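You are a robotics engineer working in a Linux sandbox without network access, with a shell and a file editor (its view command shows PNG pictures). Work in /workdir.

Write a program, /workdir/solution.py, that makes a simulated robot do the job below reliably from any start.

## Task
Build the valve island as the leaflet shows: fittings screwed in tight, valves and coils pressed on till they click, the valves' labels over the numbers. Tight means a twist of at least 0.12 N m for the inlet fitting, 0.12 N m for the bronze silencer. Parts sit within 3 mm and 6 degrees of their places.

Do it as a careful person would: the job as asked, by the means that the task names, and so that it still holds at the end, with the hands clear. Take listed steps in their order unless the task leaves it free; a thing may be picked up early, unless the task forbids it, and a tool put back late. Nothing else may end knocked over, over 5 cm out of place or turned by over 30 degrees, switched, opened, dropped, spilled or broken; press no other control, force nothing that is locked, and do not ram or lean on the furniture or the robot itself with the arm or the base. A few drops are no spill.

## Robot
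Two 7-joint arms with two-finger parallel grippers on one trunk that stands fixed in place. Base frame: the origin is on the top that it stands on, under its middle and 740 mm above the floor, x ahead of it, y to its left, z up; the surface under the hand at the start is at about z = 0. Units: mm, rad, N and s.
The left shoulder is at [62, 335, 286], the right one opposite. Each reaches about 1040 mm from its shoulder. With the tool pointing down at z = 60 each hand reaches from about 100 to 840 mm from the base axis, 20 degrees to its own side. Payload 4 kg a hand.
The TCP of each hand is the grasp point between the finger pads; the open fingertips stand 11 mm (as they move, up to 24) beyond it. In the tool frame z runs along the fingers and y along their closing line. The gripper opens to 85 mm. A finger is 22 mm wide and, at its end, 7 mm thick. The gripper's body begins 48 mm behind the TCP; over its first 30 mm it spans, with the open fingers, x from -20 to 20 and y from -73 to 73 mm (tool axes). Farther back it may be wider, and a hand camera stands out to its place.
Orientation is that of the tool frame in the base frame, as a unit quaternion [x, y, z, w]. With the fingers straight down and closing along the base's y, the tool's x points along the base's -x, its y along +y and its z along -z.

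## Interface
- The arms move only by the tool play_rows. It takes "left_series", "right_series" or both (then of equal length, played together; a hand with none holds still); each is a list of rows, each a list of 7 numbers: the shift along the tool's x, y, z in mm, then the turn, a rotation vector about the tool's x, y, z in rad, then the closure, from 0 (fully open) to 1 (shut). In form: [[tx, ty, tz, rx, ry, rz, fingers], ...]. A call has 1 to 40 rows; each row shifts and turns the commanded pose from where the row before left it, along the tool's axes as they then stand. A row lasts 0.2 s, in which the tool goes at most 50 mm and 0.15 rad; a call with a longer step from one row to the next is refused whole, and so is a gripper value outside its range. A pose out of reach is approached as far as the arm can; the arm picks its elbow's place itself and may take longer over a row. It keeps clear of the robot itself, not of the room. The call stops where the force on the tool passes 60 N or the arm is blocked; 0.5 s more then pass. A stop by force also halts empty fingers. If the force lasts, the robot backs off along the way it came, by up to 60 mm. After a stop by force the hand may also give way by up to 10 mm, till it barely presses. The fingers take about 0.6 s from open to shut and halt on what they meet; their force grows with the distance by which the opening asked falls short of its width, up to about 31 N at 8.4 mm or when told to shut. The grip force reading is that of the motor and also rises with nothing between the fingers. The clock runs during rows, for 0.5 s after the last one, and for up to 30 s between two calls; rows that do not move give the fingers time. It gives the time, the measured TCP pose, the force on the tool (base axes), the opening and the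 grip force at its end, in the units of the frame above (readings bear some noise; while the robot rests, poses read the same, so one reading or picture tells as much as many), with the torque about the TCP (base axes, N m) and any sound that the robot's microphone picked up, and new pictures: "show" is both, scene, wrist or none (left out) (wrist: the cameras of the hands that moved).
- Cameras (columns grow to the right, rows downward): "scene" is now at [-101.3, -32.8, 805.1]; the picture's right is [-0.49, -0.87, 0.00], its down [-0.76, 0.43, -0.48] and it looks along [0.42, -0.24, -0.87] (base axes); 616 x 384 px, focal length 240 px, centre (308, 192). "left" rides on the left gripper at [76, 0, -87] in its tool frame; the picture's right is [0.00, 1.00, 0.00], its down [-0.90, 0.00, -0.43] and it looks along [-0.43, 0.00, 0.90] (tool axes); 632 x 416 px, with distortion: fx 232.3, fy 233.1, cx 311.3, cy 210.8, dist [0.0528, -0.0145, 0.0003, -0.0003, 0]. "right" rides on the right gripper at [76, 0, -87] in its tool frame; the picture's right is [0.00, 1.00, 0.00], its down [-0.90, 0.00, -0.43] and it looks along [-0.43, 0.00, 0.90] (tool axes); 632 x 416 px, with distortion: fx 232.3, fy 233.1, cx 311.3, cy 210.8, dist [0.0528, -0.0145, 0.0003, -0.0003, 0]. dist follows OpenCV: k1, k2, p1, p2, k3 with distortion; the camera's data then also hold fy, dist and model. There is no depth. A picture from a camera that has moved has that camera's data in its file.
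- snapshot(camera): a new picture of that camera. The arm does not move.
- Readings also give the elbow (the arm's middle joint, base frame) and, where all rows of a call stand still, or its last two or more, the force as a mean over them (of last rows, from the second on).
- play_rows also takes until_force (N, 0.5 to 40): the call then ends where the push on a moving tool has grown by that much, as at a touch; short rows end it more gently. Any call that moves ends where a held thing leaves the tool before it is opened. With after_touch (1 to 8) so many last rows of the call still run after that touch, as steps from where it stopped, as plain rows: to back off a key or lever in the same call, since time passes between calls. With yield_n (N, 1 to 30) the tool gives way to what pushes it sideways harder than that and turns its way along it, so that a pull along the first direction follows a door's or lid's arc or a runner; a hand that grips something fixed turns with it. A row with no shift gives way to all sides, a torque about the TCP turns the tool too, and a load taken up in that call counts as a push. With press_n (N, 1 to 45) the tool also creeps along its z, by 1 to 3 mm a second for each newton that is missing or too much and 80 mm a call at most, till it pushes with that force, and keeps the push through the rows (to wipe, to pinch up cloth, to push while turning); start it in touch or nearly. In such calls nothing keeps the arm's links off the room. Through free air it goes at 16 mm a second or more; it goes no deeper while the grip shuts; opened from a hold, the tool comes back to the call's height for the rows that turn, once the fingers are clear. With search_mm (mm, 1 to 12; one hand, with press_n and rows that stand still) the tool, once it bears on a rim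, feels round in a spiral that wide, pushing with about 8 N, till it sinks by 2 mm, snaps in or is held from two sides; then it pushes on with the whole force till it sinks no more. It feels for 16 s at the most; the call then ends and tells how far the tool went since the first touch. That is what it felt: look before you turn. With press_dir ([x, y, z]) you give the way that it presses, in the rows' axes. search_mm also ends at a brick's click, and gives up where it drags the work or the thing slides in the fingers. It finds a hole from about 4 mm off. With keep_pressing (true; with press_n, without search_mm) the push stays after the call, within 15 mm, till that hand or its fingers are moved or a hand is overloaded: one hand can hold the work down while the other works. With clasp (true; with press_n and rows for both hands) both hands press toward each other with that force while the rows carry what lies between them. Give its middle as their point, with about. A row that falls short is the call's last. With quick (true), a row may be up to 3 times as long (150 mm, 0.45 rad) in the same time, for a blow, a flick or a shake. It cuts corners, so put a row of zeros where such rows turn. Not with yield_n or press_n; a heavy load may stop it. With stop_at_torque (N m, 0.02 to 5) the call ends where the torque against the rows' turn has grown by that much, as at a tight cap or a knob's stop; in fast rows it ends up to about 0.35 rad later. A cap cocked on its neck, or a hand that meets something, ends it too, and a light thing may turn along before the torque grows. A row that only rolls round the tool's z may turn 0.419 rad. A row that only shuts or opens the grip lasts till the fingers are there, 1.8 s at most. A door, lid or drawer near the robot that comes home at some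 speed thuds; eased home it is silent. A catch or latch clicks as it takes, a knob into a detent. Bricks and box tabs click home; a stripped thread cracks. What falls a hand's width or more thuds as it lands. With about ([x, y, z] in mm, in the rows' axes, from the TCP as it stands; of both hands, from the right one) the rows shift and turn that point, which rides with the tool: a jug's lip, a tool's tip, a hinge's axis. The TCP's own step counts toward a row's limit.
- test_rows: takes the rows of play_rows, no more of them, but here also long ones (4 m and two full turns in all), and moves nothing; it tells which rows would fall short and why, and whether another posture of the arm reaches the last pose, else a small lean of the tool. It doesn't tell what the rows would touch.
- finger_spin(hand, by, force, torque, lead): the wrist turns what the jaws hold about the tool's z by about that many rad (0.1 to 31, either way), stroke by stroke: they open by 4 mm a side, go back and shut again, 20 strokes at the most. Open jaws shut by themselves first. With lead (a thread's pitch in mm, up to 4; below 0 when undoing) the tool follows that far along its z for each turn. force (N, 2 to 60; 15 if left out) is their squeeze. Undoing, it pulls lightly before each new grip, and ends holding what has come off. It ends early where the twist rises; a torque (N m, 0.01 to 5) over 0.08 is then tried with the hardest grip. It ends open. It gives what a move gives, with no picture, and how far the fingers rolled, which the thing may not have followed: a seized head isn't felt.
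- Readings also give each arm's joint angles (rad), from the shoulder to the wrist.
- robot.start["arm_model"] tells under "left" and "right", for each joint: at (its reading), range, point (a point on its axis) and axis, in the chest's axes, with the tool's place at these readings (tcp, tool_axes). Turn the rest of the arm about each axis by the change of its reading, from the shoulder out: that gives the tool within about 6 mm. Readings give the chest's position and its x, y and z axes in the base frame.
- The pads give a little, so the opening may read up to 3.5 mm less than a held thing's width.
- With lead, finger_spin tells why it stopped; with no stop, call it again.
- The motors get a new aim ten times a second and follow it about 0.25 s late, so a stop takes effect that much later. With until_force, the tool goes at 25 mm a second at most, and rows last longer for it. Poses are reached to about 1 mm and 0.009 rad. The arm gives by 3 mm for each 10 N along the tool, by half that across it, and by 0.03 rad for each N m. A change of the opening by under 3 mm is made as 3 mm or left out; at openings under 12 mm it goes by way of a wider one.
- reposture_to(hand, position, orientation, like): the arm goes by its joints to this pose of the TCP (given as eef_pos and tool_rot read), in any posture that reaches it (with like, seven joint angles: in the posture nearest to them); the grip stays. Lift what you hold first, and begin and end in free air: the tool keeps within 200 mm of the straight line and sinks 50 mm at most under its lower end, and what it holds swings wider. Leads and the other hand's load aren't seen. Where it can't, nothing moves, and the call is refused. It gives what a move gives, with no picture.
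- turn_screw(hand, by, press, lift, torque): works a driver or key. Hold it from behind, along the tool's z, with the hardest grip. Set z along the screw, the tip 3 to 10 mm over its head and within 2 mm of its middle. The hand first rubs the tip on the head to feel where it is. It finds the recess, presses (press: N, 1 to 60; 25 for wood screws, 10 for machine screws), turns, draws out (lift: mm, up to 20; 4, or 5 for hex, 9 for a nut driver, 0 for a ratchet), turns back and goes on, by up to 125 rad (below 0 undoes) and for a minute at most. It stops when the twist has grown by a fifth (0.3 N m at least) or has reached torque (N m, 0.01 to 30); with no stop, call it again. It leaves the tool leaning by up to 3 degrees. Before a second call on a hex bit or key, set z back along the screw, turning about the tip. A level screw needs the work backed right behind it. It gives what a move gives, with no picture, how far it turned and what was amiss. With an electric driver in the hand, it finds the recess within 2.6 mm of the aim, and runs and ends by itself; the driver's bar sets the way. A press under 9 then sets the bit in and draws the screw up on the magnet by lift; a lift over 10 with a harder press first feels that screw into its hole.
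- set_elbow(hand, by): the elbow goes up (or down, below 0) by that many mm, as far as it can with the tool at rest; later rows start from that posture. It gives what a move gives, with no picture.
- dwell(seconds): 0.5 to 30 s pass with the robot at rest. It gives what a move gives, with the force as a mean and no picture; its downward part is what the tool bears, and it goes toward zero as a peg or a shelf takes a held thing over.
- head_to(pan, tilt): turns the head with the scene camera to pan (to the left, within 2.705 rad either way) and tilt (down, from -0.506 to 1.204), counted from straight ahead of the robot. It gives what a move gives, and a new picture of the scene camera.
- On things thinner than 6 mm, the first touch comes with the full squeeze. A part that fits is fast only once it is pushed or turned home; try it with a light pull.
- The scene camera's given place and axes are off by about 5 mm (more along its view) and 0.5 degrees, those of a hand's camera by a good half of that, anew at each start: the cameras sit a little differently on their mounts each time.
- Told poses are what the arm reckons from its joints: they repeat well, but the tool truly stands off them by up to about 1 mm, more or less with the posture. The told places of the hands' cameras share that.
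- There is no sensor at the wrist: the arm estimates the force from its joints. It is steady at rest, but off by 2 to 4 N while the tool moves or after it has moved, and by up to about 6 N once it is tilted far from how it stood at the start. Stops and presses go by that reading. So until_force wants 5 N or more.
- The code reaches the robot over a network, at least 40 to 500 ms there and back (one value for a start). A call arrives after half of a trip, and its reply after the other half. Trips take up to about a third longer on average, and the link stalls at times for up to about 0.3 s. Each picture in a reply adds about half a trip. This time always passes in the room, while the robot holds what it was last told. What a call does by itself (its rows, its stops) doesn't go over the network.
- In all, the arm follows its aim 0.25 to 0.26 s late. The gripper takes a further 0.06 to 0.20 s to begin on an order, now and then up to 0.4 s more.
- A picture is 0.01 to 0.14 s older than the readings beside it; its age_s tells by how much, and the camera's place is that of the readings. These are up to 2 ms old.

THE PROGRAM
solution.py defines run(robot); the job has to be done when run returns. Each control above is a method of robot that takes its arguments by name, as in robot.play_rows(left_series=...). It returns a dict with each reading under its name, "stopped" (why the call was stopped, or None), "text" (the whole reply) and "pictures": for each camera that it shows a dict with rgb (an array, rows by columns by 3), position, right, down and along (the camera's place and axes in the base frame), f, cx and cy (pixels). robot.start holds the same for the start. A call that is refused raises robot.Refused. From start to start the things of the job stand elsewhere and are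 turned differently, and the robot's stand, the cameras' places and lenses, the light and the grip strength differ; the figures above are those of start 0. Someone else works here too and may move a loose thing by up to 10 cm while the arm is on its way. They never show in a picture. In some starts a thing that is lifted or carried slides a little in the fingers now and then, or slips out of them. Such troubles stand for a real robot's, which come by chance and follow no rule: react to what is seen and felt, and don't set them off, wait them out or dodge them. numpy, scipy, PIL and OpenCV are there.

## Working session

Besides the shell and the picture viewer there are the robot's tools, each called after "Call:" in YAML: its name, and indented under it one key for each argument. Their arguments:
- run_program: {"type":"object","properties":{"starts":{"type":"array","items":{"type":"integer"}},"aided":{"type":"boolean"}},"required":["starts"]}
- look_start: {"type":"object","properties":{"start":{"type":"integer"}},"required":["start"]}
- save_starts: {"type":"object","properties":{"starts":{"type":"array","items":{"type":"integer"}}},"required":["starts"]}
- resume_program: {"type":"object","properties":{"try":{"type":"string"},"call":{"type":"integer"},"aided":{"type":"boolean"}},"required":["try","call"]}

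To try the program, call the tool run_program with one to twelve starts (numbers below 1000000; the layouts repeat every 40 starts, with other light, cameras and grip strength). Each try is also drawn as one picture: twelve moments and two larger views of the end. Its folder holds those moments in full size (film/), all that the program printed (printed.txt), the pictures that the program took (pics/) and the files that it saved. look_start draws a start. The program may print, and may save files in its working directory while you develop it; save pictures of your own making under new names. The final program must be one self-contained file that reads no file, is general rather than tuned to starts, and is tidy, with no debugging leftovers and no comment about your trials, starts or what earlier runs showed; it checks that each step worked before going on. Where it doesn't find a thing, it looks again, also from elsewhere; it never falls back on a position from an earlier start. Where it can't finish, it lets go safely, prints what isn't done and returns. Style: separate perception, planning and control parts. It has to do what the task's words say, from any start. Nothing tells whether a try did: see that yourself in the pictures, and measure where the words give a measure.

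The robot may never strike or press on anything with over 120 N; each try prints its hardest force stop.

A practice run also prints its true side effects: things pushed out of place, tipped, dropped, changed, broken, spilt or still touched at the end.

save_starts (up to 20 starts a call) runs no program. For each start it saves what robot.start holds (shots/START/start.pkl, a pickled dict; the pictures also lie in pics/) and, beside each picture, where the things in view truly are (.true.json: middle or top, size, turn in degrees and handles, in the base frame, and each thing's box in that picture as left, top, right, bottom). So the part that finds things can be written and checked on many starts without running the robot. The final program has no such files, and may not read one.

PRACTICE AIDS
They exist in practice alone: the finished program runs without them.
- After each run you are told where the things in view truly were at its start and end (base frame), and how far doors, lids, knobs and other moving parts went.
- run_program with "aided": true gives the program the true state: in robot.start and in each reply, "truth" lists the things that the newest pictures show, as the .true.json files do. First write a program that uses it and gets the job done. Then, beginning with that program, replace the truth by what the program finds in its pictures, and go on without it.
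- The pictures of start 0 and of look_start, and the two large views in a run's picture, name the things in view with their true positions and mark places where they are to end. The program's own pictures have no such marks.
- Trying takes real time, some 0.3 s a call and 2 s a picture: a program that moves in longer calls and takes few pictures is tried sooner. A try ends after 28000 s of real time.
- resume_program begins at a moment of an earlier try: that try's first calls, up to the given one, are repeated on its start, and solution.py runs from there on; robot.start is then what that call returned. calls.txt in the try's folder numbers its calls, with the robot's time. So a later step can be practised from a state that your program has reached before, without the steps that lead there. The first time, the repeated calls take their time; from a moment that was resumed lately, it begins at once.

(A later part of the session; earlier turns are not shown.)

```bash
cd /workdir; cat > tmp/mont.py <<'E'
import cv2,numpy as np,sys
def mont(files,cols,out,scale=1,labels=None):
    ims=[cv2.imread(f) if isinstance(f,str) else f for f in files]
    if scale!=1: ims=[cv2.resize(i,None,fx=scale,fy=scale,interpolation=cv2.INTER_CUBIC if scale>1 else cv2.INTER_AREA) for i in ims]
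    h=max(i.shape[0] for i in ims);w=max(i.shape[1] for i in ims)
    rows=(len(ims)+cols-1)//cols
    M=np.zeros((rows*h,cols*w,3),np.uint8)
    for k,i in enumerate(ims):
        M[k//cols*h:k//cols*h+i.shape[0],k%cols*w:k%cols*w+i.shape[1]]=i
        if labels: cv2.putText(M,str(labels[k]),(k%cols*w+4,k//cols*h+16),0,0.55,(0,255,255),2)
    cv2.imwrite(out,M)
if __name__=='__main__':
    mont(sys.argv[4:],int(sys.argv[2]),sys.argv[1],float(sys.argv[3]),[f.split('/')[-1][:-4] for f in sys.argv[4:]])
E
cd tmp; python3 -c "
from mont import *
mont([f'../shots/{s}/pics/000_scene.png' for s in range(12)],3,'m0.png',1,list(range(12)))
"
```

```text
(no output)
```

View /workdir/tmp/m0.png

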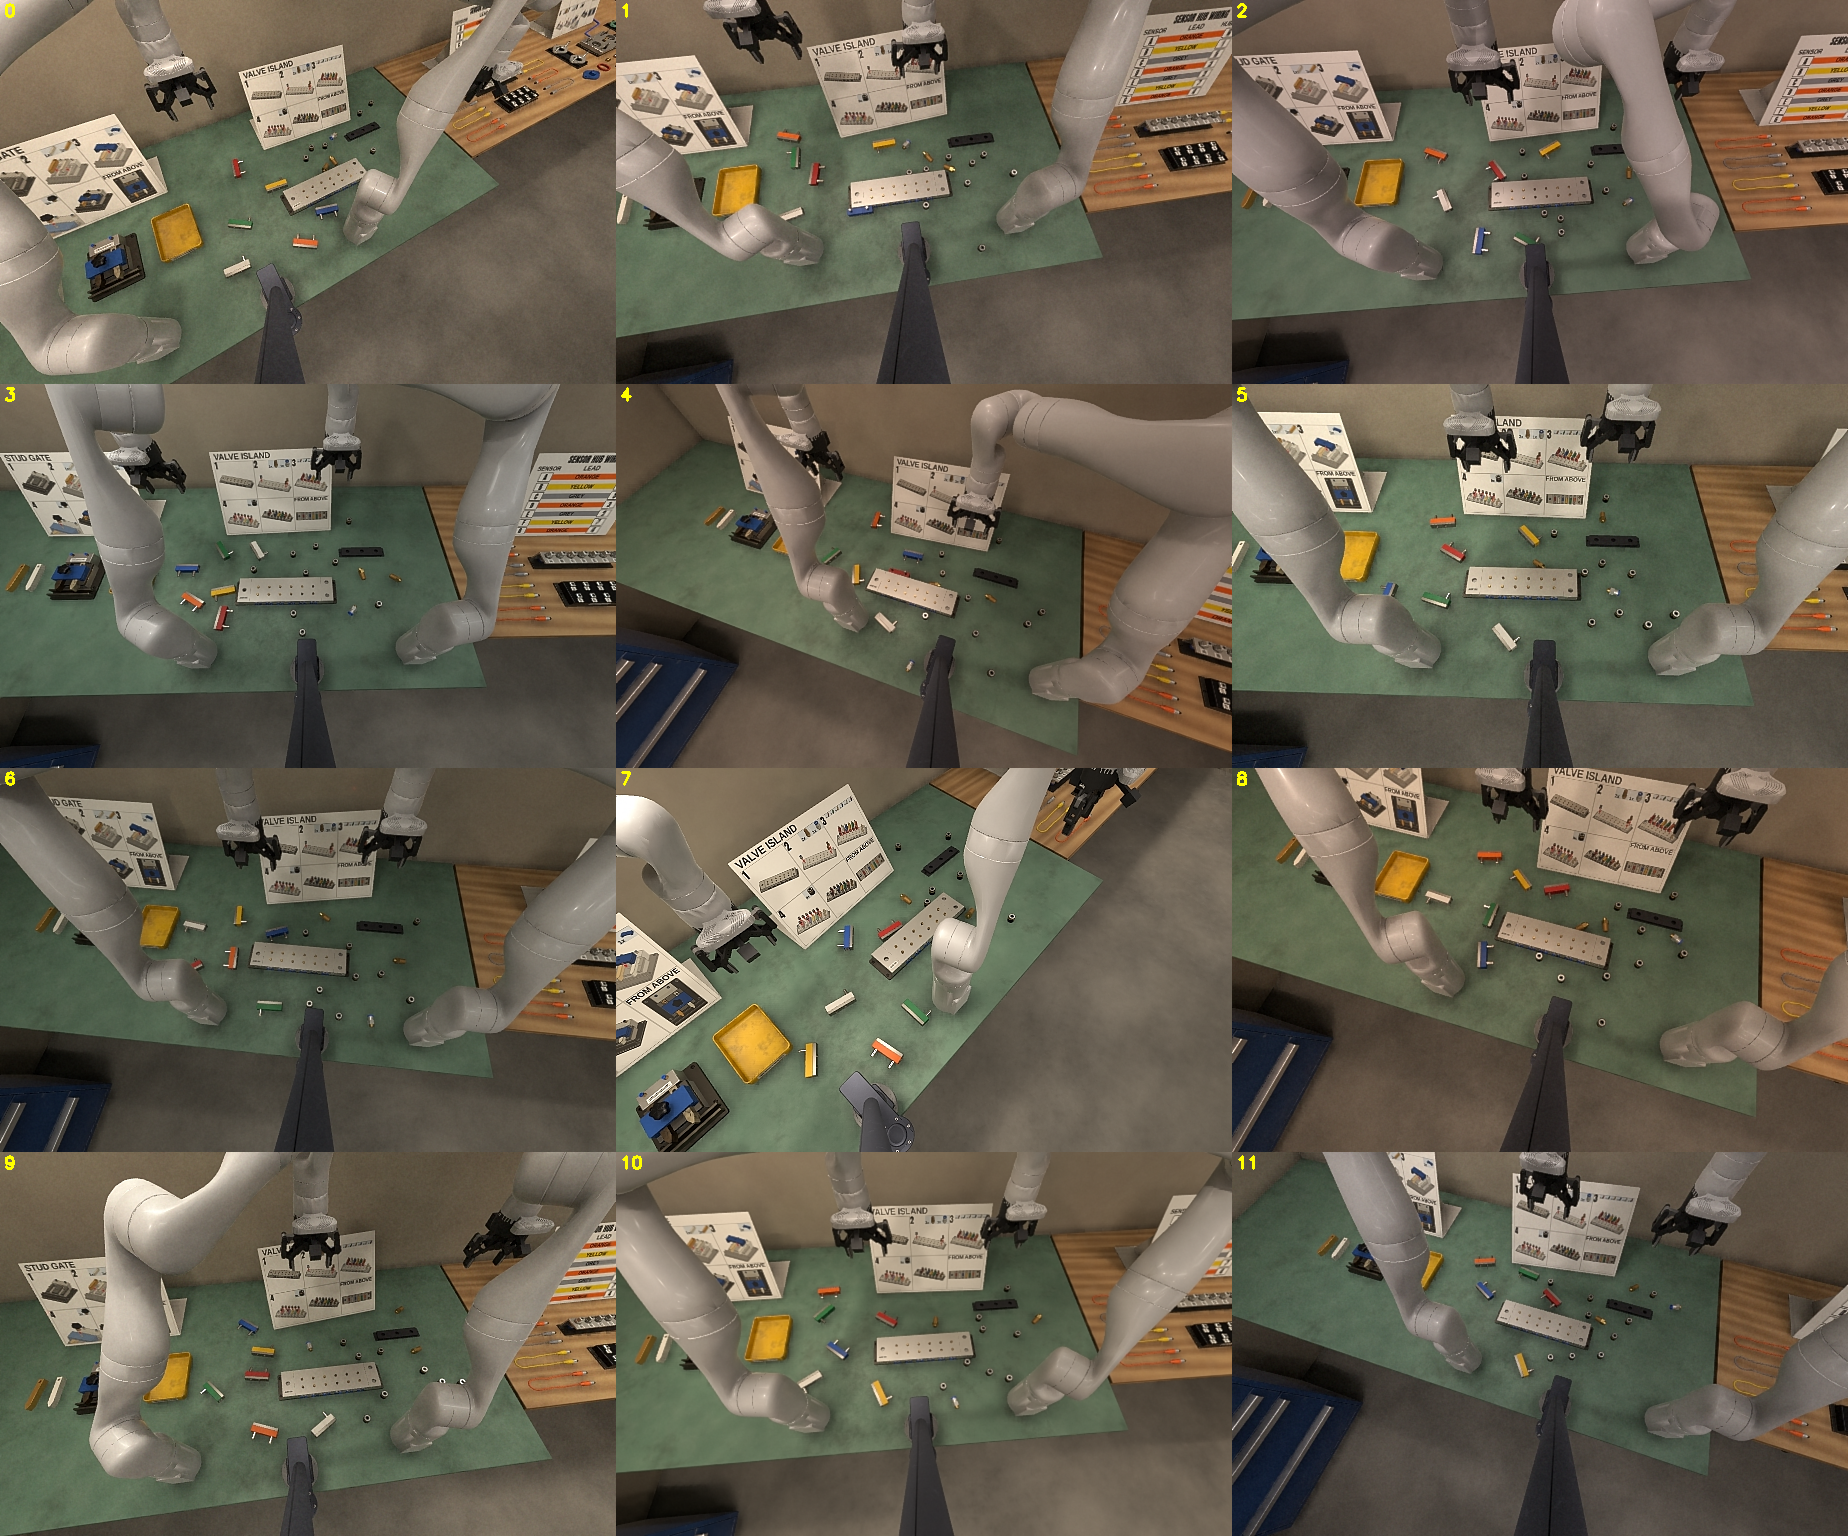

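```bash
cd /workdir
mkdir -p dev; cat > dev/x0.py <<'E'
import numpy as np, cv2, pickle, os, sys
from scipy.spatial.transform import Rotation as Rot
def unit(v):
    v=np.asarray(v,float); return v/np.linalg.norm(v)
def frame(z,x):
    z=unit(z); x=np.asarray(x,float); x=unit(x-z*(x@z)); return np.column_stack([x,np.cross(z,x),z])
def down(yaw):
    return frame([0,0,-1],[np.cos(yaw),np.sin(yaw),0])
class X:
    def __init__(s,robot):
        s.r=robot; s.last=robot.start; s.grip={'left':0,'right':0}; s.n=0
    def pose(s,h):
        return np.array(s.last[h+'_eef_pos'],float),Rot.from_quat(s.last[h+'_tool_rot']).as_matrix()
    def rows(s,h,p,R,step=45,turn=0.14):
        p0,R0=s.pose(h); p=np.asarray(p,float)
        rv=Rot.from_matrix(R0.T@R).as_rotvec()
        n=max(1,int(np.ceil(max(np.linalg.norm(p-p0)/step,np.linalg.norm(rv)/turn))))
        out=[]
        for k in range(n):
            Rk=R0@Rot.from_rotvec(rv*k/n).as_matrix()
            out.append([float(a) for a in list(Rk.T@(p-p0)/n)+list(rv/n)]+[s.grip[h]])
        return out
    def go(s,h,p,R,step=45,turn=0.14,**kw):
        rows=s.rows(h,p,R,step,turn)
        while rows:
            s.last=s.r.play_rows(**{h+'_series':rows[:40]},**kw); rows=rows[40:]
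        s.rep(h,p,R)
        return s.last
    def rep(s,h,p=None,R=None):
        q,Q=s.pose(h)
        e='' if p is None else 'err %s %.3f'%(np.round(q-p,1),np.linalg.norm(Rot.from_matrix(R.T@Q).as_rotvec()))
        print(h,'t',s.last['time'],q,e,'F',s.last[h+'_contact_force'],'M',s.last[h+'_moment'],'w',s.last[h+'_width'],'q',s.last[h+'_joint angles'],s.last['stopped'],s.last.get('sound'))
    def snap(s,c,name=None):
        r=s.r.snapshot(camera=c); pic=r['pictures'][c]
        s.n+=1
        pickle.dump(dict(pic=pic,last={k:v for k,v in s.last.items() if k!='pictures'},truth=r.get('truth')),open('%02d_%s.pkl'%(s.n,name or c),'wb'))
        return pic
    def look(s,h,target,dirn,dist,xhint):
        # camera looks at target along dirn; picture up is about xhint
        a=unit(dirn); up=np.asarray(xhint,float); up=unit(up-a*(up@a))
        A=np.array([-0.43,0,0.90]);A/=np.linalg.norm(A); U=np.array([A[2],0,-A[0]])
        R=np.column_stack([a,up,np.cross(a,up)])@np.column_stack([A,U,np.cross(A,U)]).T
        c=np.asarray(target,float)-a*dist
        return c-R@np.array([76,0,-87.]),R
E
cat > dev/e1.py <<'E'
def run(robot):
    x=X(robot)
    print(os.getcwd(), os.path.exists('/workdir/dev/x0.py'))
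    print(robot.start.get('truth'))
    x.go('left',[350,500,300],down(np.pi))
    print(x.last['text'])
    x.go('right',[330,-93,274],down(np.pi))
    r=robot.test_rows(right_series=[[0,0,0,0,0,-3.1,0]])
    print(r)
    r=robot.test_rows(right_series=[[0,0,0,0,0,3.1,0]])
    print(r['text'])
    x.snap('scene')
    for y in (150,50,-50):
        x.go('right',[330,y,200],down(np.pi)); x.snap('right')
    p,R=x.look('right',[620,50,120],[1,0,-0.5],260,[0,0,-1])
    x.go('right',p,R); x.snap('right')
E
cat dev/x0.py dev/e1.py > solution.py
python3 - <<'E'
import pickle,numpy as np
d=pickle.load(open('/workdir/shots/3/start.pkl','rb'))
p=d['pictures']['scene']
def g(u,v,z=0):
    r=p['along']+p['right']*(u-p['cx'])/p['f']+p['down']*(v-p['cy'])/p['f']
    return p['position']+r*(z-p['position'][2])/r[2]
for uv in [(224,535-384),(330,531-384),(238,601-384),(335,600-384),(361,552-384)]: print(g(*uv))
print(g(210,452-384,250))
E
```

```text
[ 5.20159309e+02  3.26390615e+02 -1.13686838e-13]
[ 532.09956293 -103.06658382    0.        ]
[232.52404674 237.56323769   0.        ]
[ 229.75969269 -102.25717897    0.        ]
[ 427.96629383 -217.33797691    0.        ]
[685.3839596  322.13492821 250.        ]
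```

```bash
cd /workdir; cat > dev/e1.py <<'E'
def run(robot):
    x=X(robot)
    print(os.getcwd(), os.path.exists('/workdir/dev/x0.py'))
    x.go('left',[350,550,330],down(np.pi))
    print(x.last['text'])
    x.go('right',[330,-93,274],down(np.pi))
    r=robot.test_rows(right_series=[[0,0,0,0,0,-3.1,0]])
    print(r)
    r=robot.test_rows(right_series=[[0,0,0,0,0,3.1,0]])
    print(r['text'])
    x.snap('scene')
    x.go('right',[330,70,160],down(np.pi)); x.snap('right')
    for (y,z,d) in ((110,130,290),(110,170,190),(-20,170,190),(-20,90,190),(230,90,190)):
        p,R=x.look('right',[535+z*0.35,y,z],[1,0,-0.75],d,[0,0,-1])
        x.go('right',p,R); x.snap('right')
E
cat dev/x0.py dev/e1.py > solution.py
```

```text
(no output)
```

Call:
run_program:
  starts: [3]
  aided: true

```text
start 3: the program ran to its end; ended at 19 s after 17 calls; force stops 0; side effects: none; picture: runs/004_start3/film.png
truly, at the start (base frame, mm): red valve middle [170.0, 275.0, 10.0], turned -142.0 degrees; white valve middle [444.0, 177.0, 10.0], turned -142.0 degrees; blue valve middle [355.0, 438.0, 10.0], turned 133.0 degrees; yellow valve middle [260.0, 289.0, 10.0], turned 109.0 degrees; green valve middle [448.0, 311.0, 10.0], turned -140.0 degrees; orange valve middle [229.0, 396.0, 10.0], turned 103.0 degrees; solenoid coil middle [455.0, -41.0, 11.0], turned -129.0 degrees; solenoid coil middle [580.0, -183.0, 11.0], turned -111.0 degrees; solenoid coil middle [382.0, -112.0, 11.0], turned 68.0 degrees; solenoid coil middle [421.0, 47.0, 11.0], turned -172.0 degrees; solenoid coil middle [210.0, -249.0, 11.0], turned -119.0 degrees; solenoid coil middle [181.0, 43.0, 11.0], turned -74.0 degrees; solenoid coil middle [355.0, 192.0, 11.0], turned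 -132.0 degrees; solenoid coil middle [116.0, 13.0, 11.0], turned 64.0 degrees; solenoid coil middle [337.0, -1.0, 11.0], turned -99.0 degrees; inlet fitting middle [192.0, -159.0, 12.0], turned 143.0 degrees
truly, at the end (base frame, mm): red valve middle [170.0, 275.0, 10.0], turned -142.0 degrees; white valve middle [444.0, 177.0, 10.0], turned -142.0 degrees; blue valve middle [355.0, 438.0, 10.0], turned 133.0 degrees; yellow valve middle [260.0, 289.0, 10.0], turned 109.0 degrees; green valve middle [448.0, 311.0, 10.0], turned -140.0 degrees; orange valve middle [229.0, 396.0, 10.0], turned 103.0 degrees; solenoid coil middle [455.0, -41.0, 11.0], turned -129.0 degrees; solenoid coil middle [580.0, -183.0, 11.0], turned -111.0 degrees; solenoid coil middle [382.0, -112.0, 11.0], turned 68.0 degrees; solenoid coil middle [421.0, 47.0, 11.0], turned -172.0 degrees; solenoid coil middle [210.0, -249.0, 11.0], turned -119.0 degrees; solenoid coil middle [181.0, 43.0, 11.0], turned -74.0 degrees; solenoid coil middle [355.0, 192.0, 11.0], turned -132.0 degrees; solenoid coil middle [116.0, 13.0, 11.0], turned 64.0 degrees; solenoid coil middle [337.0, -1.0, 11.0], turned -99.0 degrees; inlet fitting middle [192.0, -159.0, 12.0], turned 143.0 degrees
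.0, 'tilt': 90, 'foot_top_z': [0.0, 20.0]}, {'name': 'solenoid coil', 'centre': [455.0, -41.0, 11.0], 'size': [22.0, 21.0, 22.0], 'yaw': -129.0, 'tilt': 0, 'foot_top_z': [0.0, 22.0]}, {'name': 'solenoid coil', 'centre': [580.0, -183.0, 11.0], 'size': [22.0, 21.0, 22.0], 'yaw': -111.0, 'tilt': 0, 'foot_top_z': [0.0, 22.0]}, {'name': 'solenoid coil', 'centre': [382.0, -112.0, 11.0], 'size': [22.0, 21.0, 22.0], 'yaw': 68.0, 'tilt': 0, 'foot_top_z': [0.0, 22.0]}, {'name': 'solenoid coil', 'centre': [421.0, 47.0, 11.0], 'size': [22.0, 21.0, 22.0], 'yaw': -172.0, 'tilt': 0, 'foot_top_z': [0.0, 22.0]}, {'name': 'solenoid coil', 'centre': [210.0, -249.0, 11.0], 'size': [22.0, 21.0, 22.0], 'yaw': -119.0, 'tilt': 0, 'foot_top_z': [0.0, 22.0]}, {'name': 'solenoid coil', 'centre': [181.0, 43.0, 11.0], 'size': [22.0, 21.0, 22.0], 'yaw': -74.0, 'tilt': 0, 'foot_top_z': [0.0, 22.0]}, {'name': 'solenoid coil', 'centre': [355.0, 192.0, 11.0], 'size': [22.0, 21.0, 22.0], 'yaw': -132.0, 'tilt': 0, 'foot_top_z': [0.0, 22.0]}, {'name': 'solenoid coil', 'centre': [116.0, 13.0, 11.0], 'size': [22.0, 21.0, 22.0], 'yaw': 64.0, 'tilt': 0, 'foot_top_z': [0.0, 22.0]}, {'name': 'solenoid coil', 'centre': [337.0, -1.0, 11.0], 'size': [22.0, 21.0, 22.0], 'yaw': -99.0, 'tilt': 0, 'foot_top_z': [0.0, 22.0]}, {'name': 'inlet fitting', 'centre': [192.0, -159.0, 12.0], 'size': [23.0, 23.0, 36.0], 'yaw': 143.0, 'tilt': 90, 'foot_top_z': [0.0, 23.0]}], 'pictures': {}}
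every row is in reach
right t 7.7 [329.9  69.4 160. ] err [-0.1 -0.6  0. ] 0.003 F [0.0, -2.4, 0.5] M [0.18, 0.15, 0.12] w 85.1 q [0.6, 0.635, -0.604, 1.592, 0.403, 1.038, 1.824] None None
right t 10.2 [455.6 110.4 261. ] err [-0.6  0.4 -1.1] 0.006 F [-1.8, -0.6, -0.7] M [0.04, -0.21, -0.03] w 85.1 q [0.792, 0.578, -0.429, 1.386, 0.747, 1.122, 1.702] None None
right t 12.4 [550.1 110.1 243.1] err [-0.1  0.1  1. ] 0.002 F [-0.4, -1.7, -1.1] M [0.17, -0.07, -0.09] w 85.1 q [0.695, 0.712, -0.412, 1.204, 0.761, 1.098, 1.862] None None
right t 13.9 [549.5 -20.9 240.8] err [-0.7 -0.9 -1.3] 0.002 F [-0.8, -1.0, 0.3] M [0.09, 0.3, -0.03] w 85.1 q [0.459, 0.497, -0.408, 1.59, 0.726, 0.859, 1.93] None None
right t 16.0 [523.7 -19.2 163.1] err [1.5 0.8 1. ] 0.005 F [-0.6, -1.5, 1.3] M [0.21, 0.14, 0.08] w 85.1 q [0.55, 0.557, -0.318, 1.77, 0.88, 0.668, 1.682] None None
right t 18.8 [521.7 229.7 162.2] err [-0.5 -0.3  0.1] 0.004 F [-2.0, -0.4, -1.9] M [0.03, -0.25, -0.25] w 85.1 q [0.918, 0.983, -0.354, 0.908, 0.796, 1.155, 1.768] None None
```

```bash
cd /workdir; ls runs/004_start3 runs/004_start3/pics; cut -c1-300 runs/004_start3/printed.txt | head -40; cat runs/004_start3/calls.txt | cut -c1-150; cd tmp; python3 mont.py m0.png 2 1.5 ../runs/004_start3/pics/00[3-6]_right.png
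```

```text
runs/004_start3:
01_scene.pkl
02_right.pkl
03_right.pkl
04_right.pkl
05_right.pkl
06_right.pkl
07_right.pkl
calls.txt
film
film.png
pics
printed.txt
solution.py

runs/004_start3/pics:
000_left.json
000_left.png
000_right.json
000_right.png
000_scene.json
000_scene.png
006_scene.json
006_scene.png
008_right.json
008_right.png
010_right.json
010_right.png
013_right.json
013_right.png
015_right.json
015_right.png
018_right.json
018_right.png
020_right.json
020_right.png
/workdir/runs/004_start3 True
left t 2.4 [350.1 550.3 329.5] err [ 0.1  0.3 -0.5] 0.002 F [1.2, 0.5, 0.3] M [-0.01, 0.24, 0.07] w 85.1 q [0.351, 0.243, 1.265, 1.669, -0.234, 1.401, -2.196] None None
time: 2.4
left_eef_pos: [350.1, 550.3, 329.5]
left_tool_rot: [0.0, 1.0, 0.001, 0.0]
left_contact_force: [1.2, 0.5, 0.3]
left_moment: [-0.01, 0.24, 0.07]
left_width: 85.1
left_grip_force: 0.2
left_joint angles: [0.351, 0.243, 1.265, 1.669, -0.234, 1.401, -2.196]
left_elbow: [164.0, 303.0, 693.1]
right_eef_pos: [535.4, -93.0, 273.8]
right_tool_rot: [0.0, 1.0, 0.001, 0.001]
right_contact_force: [-0.1, 0.1, 0.5]
right_moment: [-0.03, 0.01, -0.01]
right_width: 85.1
right_grip_force: 0.0
right_joint angles: [0.166, 0.62, -0.562, 1.192, 0.319, 1.414, 2.45]
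right_elbow: [298.8, -295.9, 630.2]
left joints allow a turn about the tool's z of: [5.411, -1.745]
chest position: [0.0, -0.1, 285.9]
chest axes: [[1.0, 0.0, 0.0], [0.0, 1.0, 0.0], [0.0, 0.0, 1.0]]
head pan, tilt: [-0.019, 1.087]
right t 4.8 [330.3 -92.4 274.7] err [0.3 0.6 0.7] 0.002 F [0.3, -2.2, 0.1] M [0.33, 0.05, 0.0] w 85.1 q [0.152, 0.223, -0.689, 1.773, 0.152, 1.199, 2.258] None None
{'stopped': None, 'text': 'right hand would fall short: row 1 (row 1: joint 6, 7 at its end (1 is at the shoulder); short by 1.0 mm and 1.152 rad; another posture of the arm reaches the last pose)', 'right hand would fall short': 'row 1 (row 1: joint 6, 7 at its end (1 is at the shoulder); short by 
every row is in reach
right t 7.7 [329.9  69.4 160. ] err [-0.1 -0.6  0. ] 0.003 F [0.0, -2.4, 0.5] M [0.18, 0.15, 0.12] w 85.1 q [0.6, 0.635, -0.604, 1.592, 0.403, 1.038, 1.824] None None
right t 10.2 [455.6 110.4 261. ] err [-0.6  0.4 -1.1] 0.006 F [-1.8, -0.6, -0.7] M [0.04, -0.21, -0.03] w 85.1 q [0.792, 0.578, -0.429, 1.386, 0.747, 1.122, 1.702] None None
right t 12.4 [550.1 110.1 243.1] err [-0.1  0.1  1. ] 0.002 F [-0.4, -1.7, -1.1] M [0.17, -0.07, -0.09] w 85.1 q [0.695, 0.712, -0.412, 1.204, 0.761, 1.098, 1.862] None None
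right t 13.9 [549.5 -20.9 240.8] err [-0.7 -0.9 -1.3] 0.002 F [-0.8, -1.0, 0.3] M [0.09, 0.3, -0.03] w 85.1 q [0.459, 0.497, -0.408, 1.59, 0.726, 0.859, 1.93] None None
right t 16.0 [523.7 -19.2 163.1] err [1.5 0.8 1. ] 0.005 F [-0.6, -1.5, 1.3] M [0.21, 0.14, 0.08] w 85.1 q [0.55, 0.557, -0.318, 1.77, 0.88, 0.668, 1.682] None None
right t 18.8 [521.7 229.7 162.2] err [-0.5 -0.3  0.1] 0.004 F [-2.0, -0.4, -1.9] M [0.03, -0.25, -0.25] w 85.1 q [0.918, 0.983, -0.354, 0.908, 0.796, 1.155, 1.768] None None
1 2.4 s play_rows
2 4.8 s play_rows
3 4.9 s test_rows
4 5.1 s test_rows
5 5.2 s snapshot
6 7.7 s play_rows
7 7.9 s snapshot
8 10.2 s play_rows
9 10.3 s snapshot
10 12.4 s play_rows
11 12.6 s snapshot
12 13.9 s play_rows
13 14.1 s snapshot
14 16.0 s play_rows
15 16.1 s snapshot
16 18.8 s play_rows
17 19.0 s snapshot
[ WARN:0@0.007] global loadsave.cpp:275 findDecoder imread_('../runs/004_start3/pics/00[3-6]_right.png'): can't open/read file: check file path/integrity
Traceback (most recent call last):
  File "/workdir/tmp/mont.py", line 13, in <module>
    mont(sys.argv[4:],int(sys.argv[2]),sys.argv[1],float(sys.argv[3]),[f.split('/')[-1][:-4] for f in sys.argv[4:]])
    ~~~~^^^^^^^^^^^^^^^^^^^^^^^^^^^^^^^^^^^^^^^^^^^^^^^^^^^^^^^^^^^^^^^^^^^^^^^^^^^^^^^^^^^^^^^^^^^^^^^^^^^^^^^^^^^^
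  File "/workdir/tmp/mont.py", line 4, in mont
    if scale!=1: ims=[cv2.resize(i,None,fx=scale,fy=scale,interpolation=cv2.INTER_CUBIC if scale>1 else cv2.INTER_AREA) for i in ims]
                      ~~~~~~~~~~^^^^^^^^^^^^^^^^^^^^^^^^^^^^^^^^^^^^^^^^^^^^^^^^^^^^^^^^^^^^^^^^^^^^^^^^^^^^^^^^^^^^^^^
cv2.error: OpenCV(4.12.0) /io/opencv/modules/imgproc/src/resize.cpp:4208: error: (-215:Assertion failed) !ssize.empty() in function 'resize'
```

```bash
cd /workdir/tmp; python3 -c "
from mont import *
ims=[cv2.imread(f'../runs/004_start3/pics/{k:03d}_right.png')[::-1,::-1].copy() for k in (10,13,15,18)]
mont(ims,2,'m0.png',1.5)
"
```

```text
(no output)
```

View /workdir/tmp/m0.png

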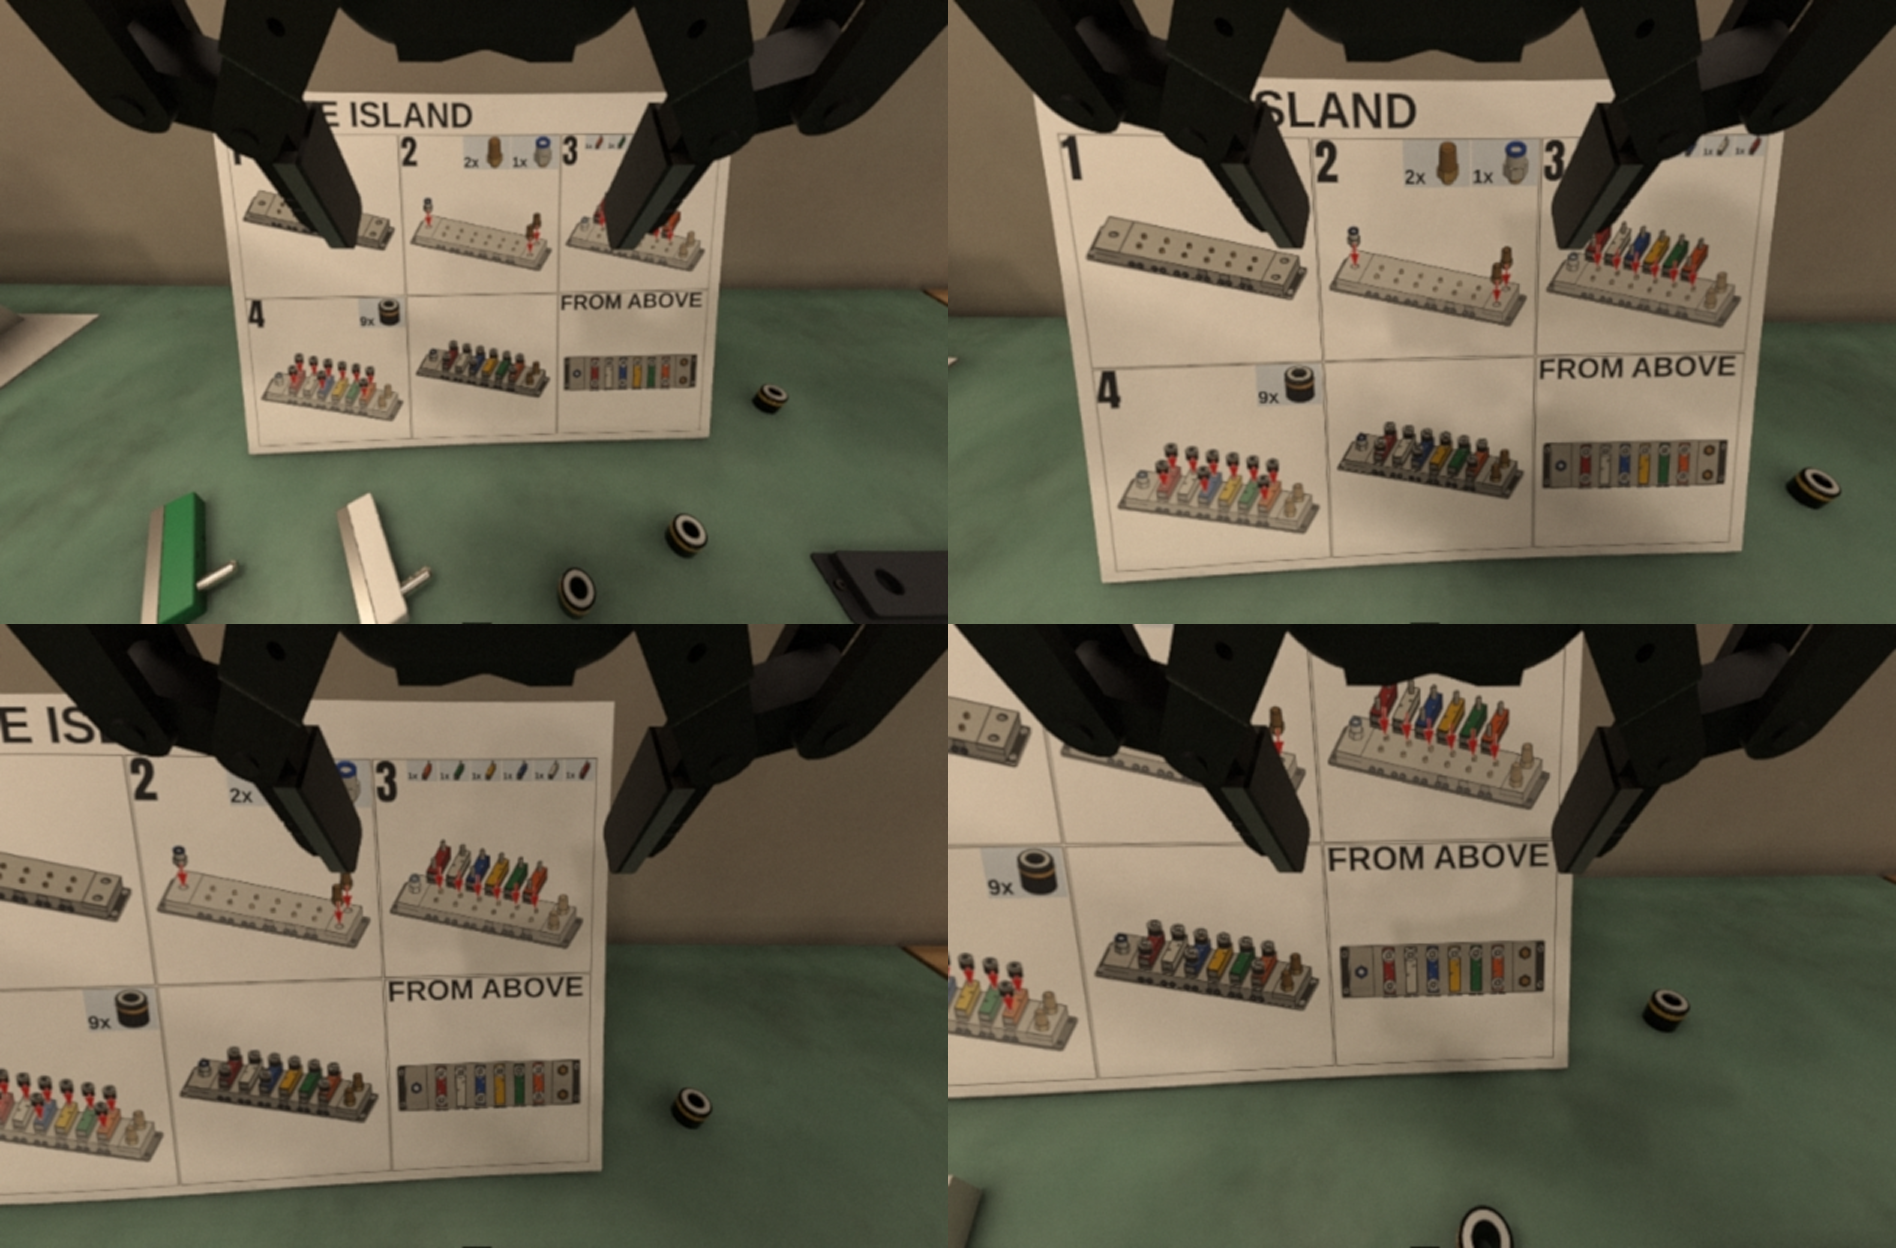

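```bash
cd /workdir; cat > dev/e1.py <<'E'
def run(robot):
    x=X(robot)
    x.go('left',[350,550,330],down(np.pi))
    x.go('right',[330,-93,274],down(np.pi))
    for y in (190,70,-60):
        x.go('right',[280,y,90],down(np.pi)); x.snap('right')
    x.go('right',[400,-217,60],down(np.pi)); x.snap('right')
    x.go('right',[330,-217,60],down(np.pi)); x.snap('right')
    x.go('right',[215,-159,45],down(np.pi)); x.snap('right')
    x.go('right',[215,-159,120],down(np.pi))
    for y in (-30,70,170):
        p,R=x.look('right',[235,y,15],[1,0,-1.1],150,[0,0,-1])
        x.go('right',p+[0,0,30],R); x.snap('right')
    x.go('right',[300,-300,250],down(np.pi))
    x.go('left',[200,280,150],down(np.pi)); x.snap('left')
    x.go('left',[200,280,60],down(np.pi)); x.snap('left')
    x.go('left',[280,290,60],down(np.pi)); x.snap('left')
    x.go('left',[470,311,60],down(np.pi)); x.snap('left')
    x.go('left',[470,177,60],down(np.pi)); x.snap('left')
    x.go('left',[370,438,60],down(np.pi)); x.snap('left')
E
cat dev/x0.py dev/e1.py > solution.py
```

```text
(no output)
```

Call:
run_program:
  starts: [3]

```text
start 3: the program ran to its end; ended at 42 s after 34 calls; force stops 0; side effects: none; picture: runs/005_start3/film.png
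truly, at the start (base frame, mm): red valve middle [170.0, 275.0, 10.0], turned -142.0 degrees; white valve middle [444.0, 177.0, 10.0], turned -142.0 degrees; blue valve middle [355.0, 438.0, 10.0], turned 133.0 degrees; yellow valve middle [260.0, 289.0, 10.0], turned 109.0 degrees; green valve middle [448.0, 311.0, 10.0], turned -140.0 degrees; orange valve middle [229.0, 396.0, 10.0], turned 103.0 degrees; solenoid coil middle [455.0, -41.0, 11.0], turned -129.0 degrees; solenoid coil middle [580.0, -183.0, 11.0], turned -111.0 degrees; solenoid coil middle [382.0, -112.0, 11.0], turned 68.0 degrees; solenoid coil middle [421.0, 47.0, 11.0], turned -172.0 degrees; solenoid coil middle [210.0, -249.0, 11.0], turned -119.0 degrees; solenoid coil middle [181.0, 43.0, 11.0], turned -74.0 degrees; solenoid coil middle [355.0, 192.0, 11.0], turned -132.0 degrees; solenoid coil middle [116.0, 13.0, 11.0], turned 64.0 degrees; solenoid coil middle [337.0, -1.0, 11.0], turned -99.0 degrees; inlet fitting middle [192.0, -159.0, 12.0], turned 143.0 degrees
truly, at the end (base frame, mm): red valve middle [170.0, 275.0, 10.0], turned -142.0 degrees; white valve middle [444.0, 177.0, 10.0], turned -142.0 degrees; blue valve middle [355.0, 438.0, 10.0], turned 133.0 degrees; yellow valve middle [260.0, 289.0, 10.0], turned 109.0 degrees; green valve middle [448.0, 311.0, 10.0], turned -140.0 degrees; orange valve middle [229.0, 396.0, 10.0], turned 103.0 degrees; solenoid coil middle [455.0, -41.0, 11.0], turned -129.0 degrees; solenoid coil middle [580.0, -183.0, 11.0], turned -111.0 degrees; solenoid coil middle [382.0, -112.0, 11.0], turned 68.0 degrees; solenoid coil middle [421.0, 47.0, 11.0], turned -172.0 degrees; solenoid coil middle [210.0, -249.0, 11.0], turned -119.0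 degrees; solenoid coil middle [181.0, 43.0, 11.0], turned -74.0 degrees; solenoid coil middle [355.0, 192.0, 11.0], turned -132.0 degrees; solenoid coil middle [116.0, 13.0, 11.0], turned 64.0 degrees; solenoid coil middle [337.0, -1.0, 11.0], turned -99.0 degrees; inlet fitting middle [192.0, -159.0, 12.0], turned 143.0 degrees
6, 0.05] w 85.1 q [0.464, 0.522, -0.567, 2.11, 0.466, 0.639, 1.787] None None
right t 12.9 [ 399.  -216.5   59.1] err [-1.   0.5 -0.9] 0.006 F [0.3, -1.4, -1.1] M [0.21, 0.08, -0.06] w 85.1 q [-0.077, 0.609, -0.545, 2.122, 0.592, 0.559, 2.244] None None
right t 14.2 [ 330.3 -216.6   61.1] err [0.3 0.4 1.1] 0.009 F [-1.0, -1.2, -0.4] M [0.18, -0.06, 0.12] w 85.1 q [0.0, 0.513, -0.518, 2.323, 0.62, 0.433, 2.101] None None
right t 15.8 [ 213.7 -160.2   44.8] err [-1.3 -1.2 -0.2] 0.008 F [0.0, -0.9, 0.1] M [0.18, 0.04, 0.0] w 85.1 q [0.616, 0.471, -0.286, 2.531, 0.7, 0.209, 1.58] None None
right t 17.9 [ 216.4 -158.8  119.6] err [ 1.4  0.2 -0.4] 0.007 F [-0.8, 0.1, -0.5] M [-0.03, 0.01, 0.01] w 85.1 q [0.199, 0.248, -0.721, 2.417, 0.298, 0.557, 1.983] None None
right t 19.6 [230.9 -30.1  94.6] err [-1.  -0.1  0. ] 0.008 F [-0.6, -1.8, -0.1] M [0.32, 0.02, -0.05] w 85.1 q [1.126, 0.429, -0.223, 2.248, 0.782, 0.546, 1.127] None None
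right t 21.1 [231.5  70.1  94.8] err [-0.4  0.1  0.2] 0.007 F [-2.7, -0.2, 0.1] M [0.03, -0.26, -0.03] w 85.1 q [1.161, 0.574, -0.284, 1.948, 0.707, 0.71, 1.185] None None
right t 22.6 [232.1 169.3  94.3] err [ 0.2 -0.7 -0.3] 0.007 F [-0.2, 0.0, -1.0] M [0.05, 0.08, -0.1] w 85.1 q [1.23, 0.742, -0.288, 1.592, 0.641, 0.902, 1.279] None None
right t 26.1 [ 298.9 -300.8  248.6] err [-1.1 -0.8 -1.4] 0.007 F [-0.8, 0.0, 0.4] M [-0.04, 0.07, 0.11] w 85.1 q [0.002, -0.091, -0.098, 2.145, -0.016, 1.082, 3.053] None None
left t 30.1 [215.9 310.  169.7] err [15.9 30.  19.7] 0.002 F [2.4, -0.9, -2.2] M [0.16, 0.53, -0.05] w 85.1 q [-0.531, -0.171, -0.538, 2.498, -0.122, 0.794, -3.058] None None
left t 31.2 [215.8 308.9 165.6] err [ 15.8  28.9 105.6] 0.000 F [2.5, -0.1, -2.2] M [-0.02, 0.54, 0.1] w 85.1 q [-0.529, -0.157, -0.552, 2.508, -0.117, 0.771, -3.075] None None
left t 36.1 [279.2 290.3  59.6] err [-0.8  0.3 -0.4] 0.006 F [-0.4, -0.4, -0.4] M [0.01, 0.18, 0.06] w 85.1 q [-2.101, -0.887, -1.651, 2.519, -1.173, 0.991, -1.813] None None
left t 38.0 [471.1 311.6  61.5] err [1.1 0.6 1.5] 0.005 F [2.1, 0.1, -1.5] M [0.04, 0.45, 0.1] w 85.1 q [-2.37, -1.054, -1.794, 1.93, -1.134, 1.204, -2.124] None None
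left t 39.7 [469.6 176.1  60.9] err [-0.4 -0.9  0.9] 0.007 F [1.5, -1.2, -1.3] M [0.19, 0.42, 0.09] w 85.1 q [-2.087, -1.091, -1.794, 1.845, -1.148, 1.251, -2.471] None None
left t 42.1 [368.2 438.2  59.8] err [-1.8  0.2 -0.2] 0.005 F [1.8, 0.7, 0.2] M [-0.04, 0.33, 0.09] w 85.1 q [-2.683, -0.958, -1.768, 2.208, -1.145, 1.082, -1.564] None None
```

```bash
cd /workdir/tmp; python3 -c "
from mont import *
import glob
fs=sorted(glob.glob('../runs/005_start3/pics/*_right.png'))[1:]
print(fs)
ims=[cv2.imread(f)[::-1,::-1][86:].copy() for f in fs]
mont(ims,3,'m0.png',1)
fs=sorted(glob.glob('../runs/005_start3/pics/*_left.png'))[1:]
ims=[cv2.imread(f)[::-1,::-1][86:].copy() for f in fs]
mont(ims,3,'m1.png',1)
"
```

```text
['../runs/005_start3/pics/005_right.png', '../runs/005_start3/pics/007_right.png', '../runs/005_start3/pics/009_right.png', '../runs/005_start3/pics/012_right.png', '../runs/005_start3/pics/014_right.png', '../runs/005_start3/pics/016_right.png', '../runs/005_start3/pics/020_right.png', '../runs/005_start3/pics/022_right.png', '../runs/005_start3/pics/024_right.png']
```

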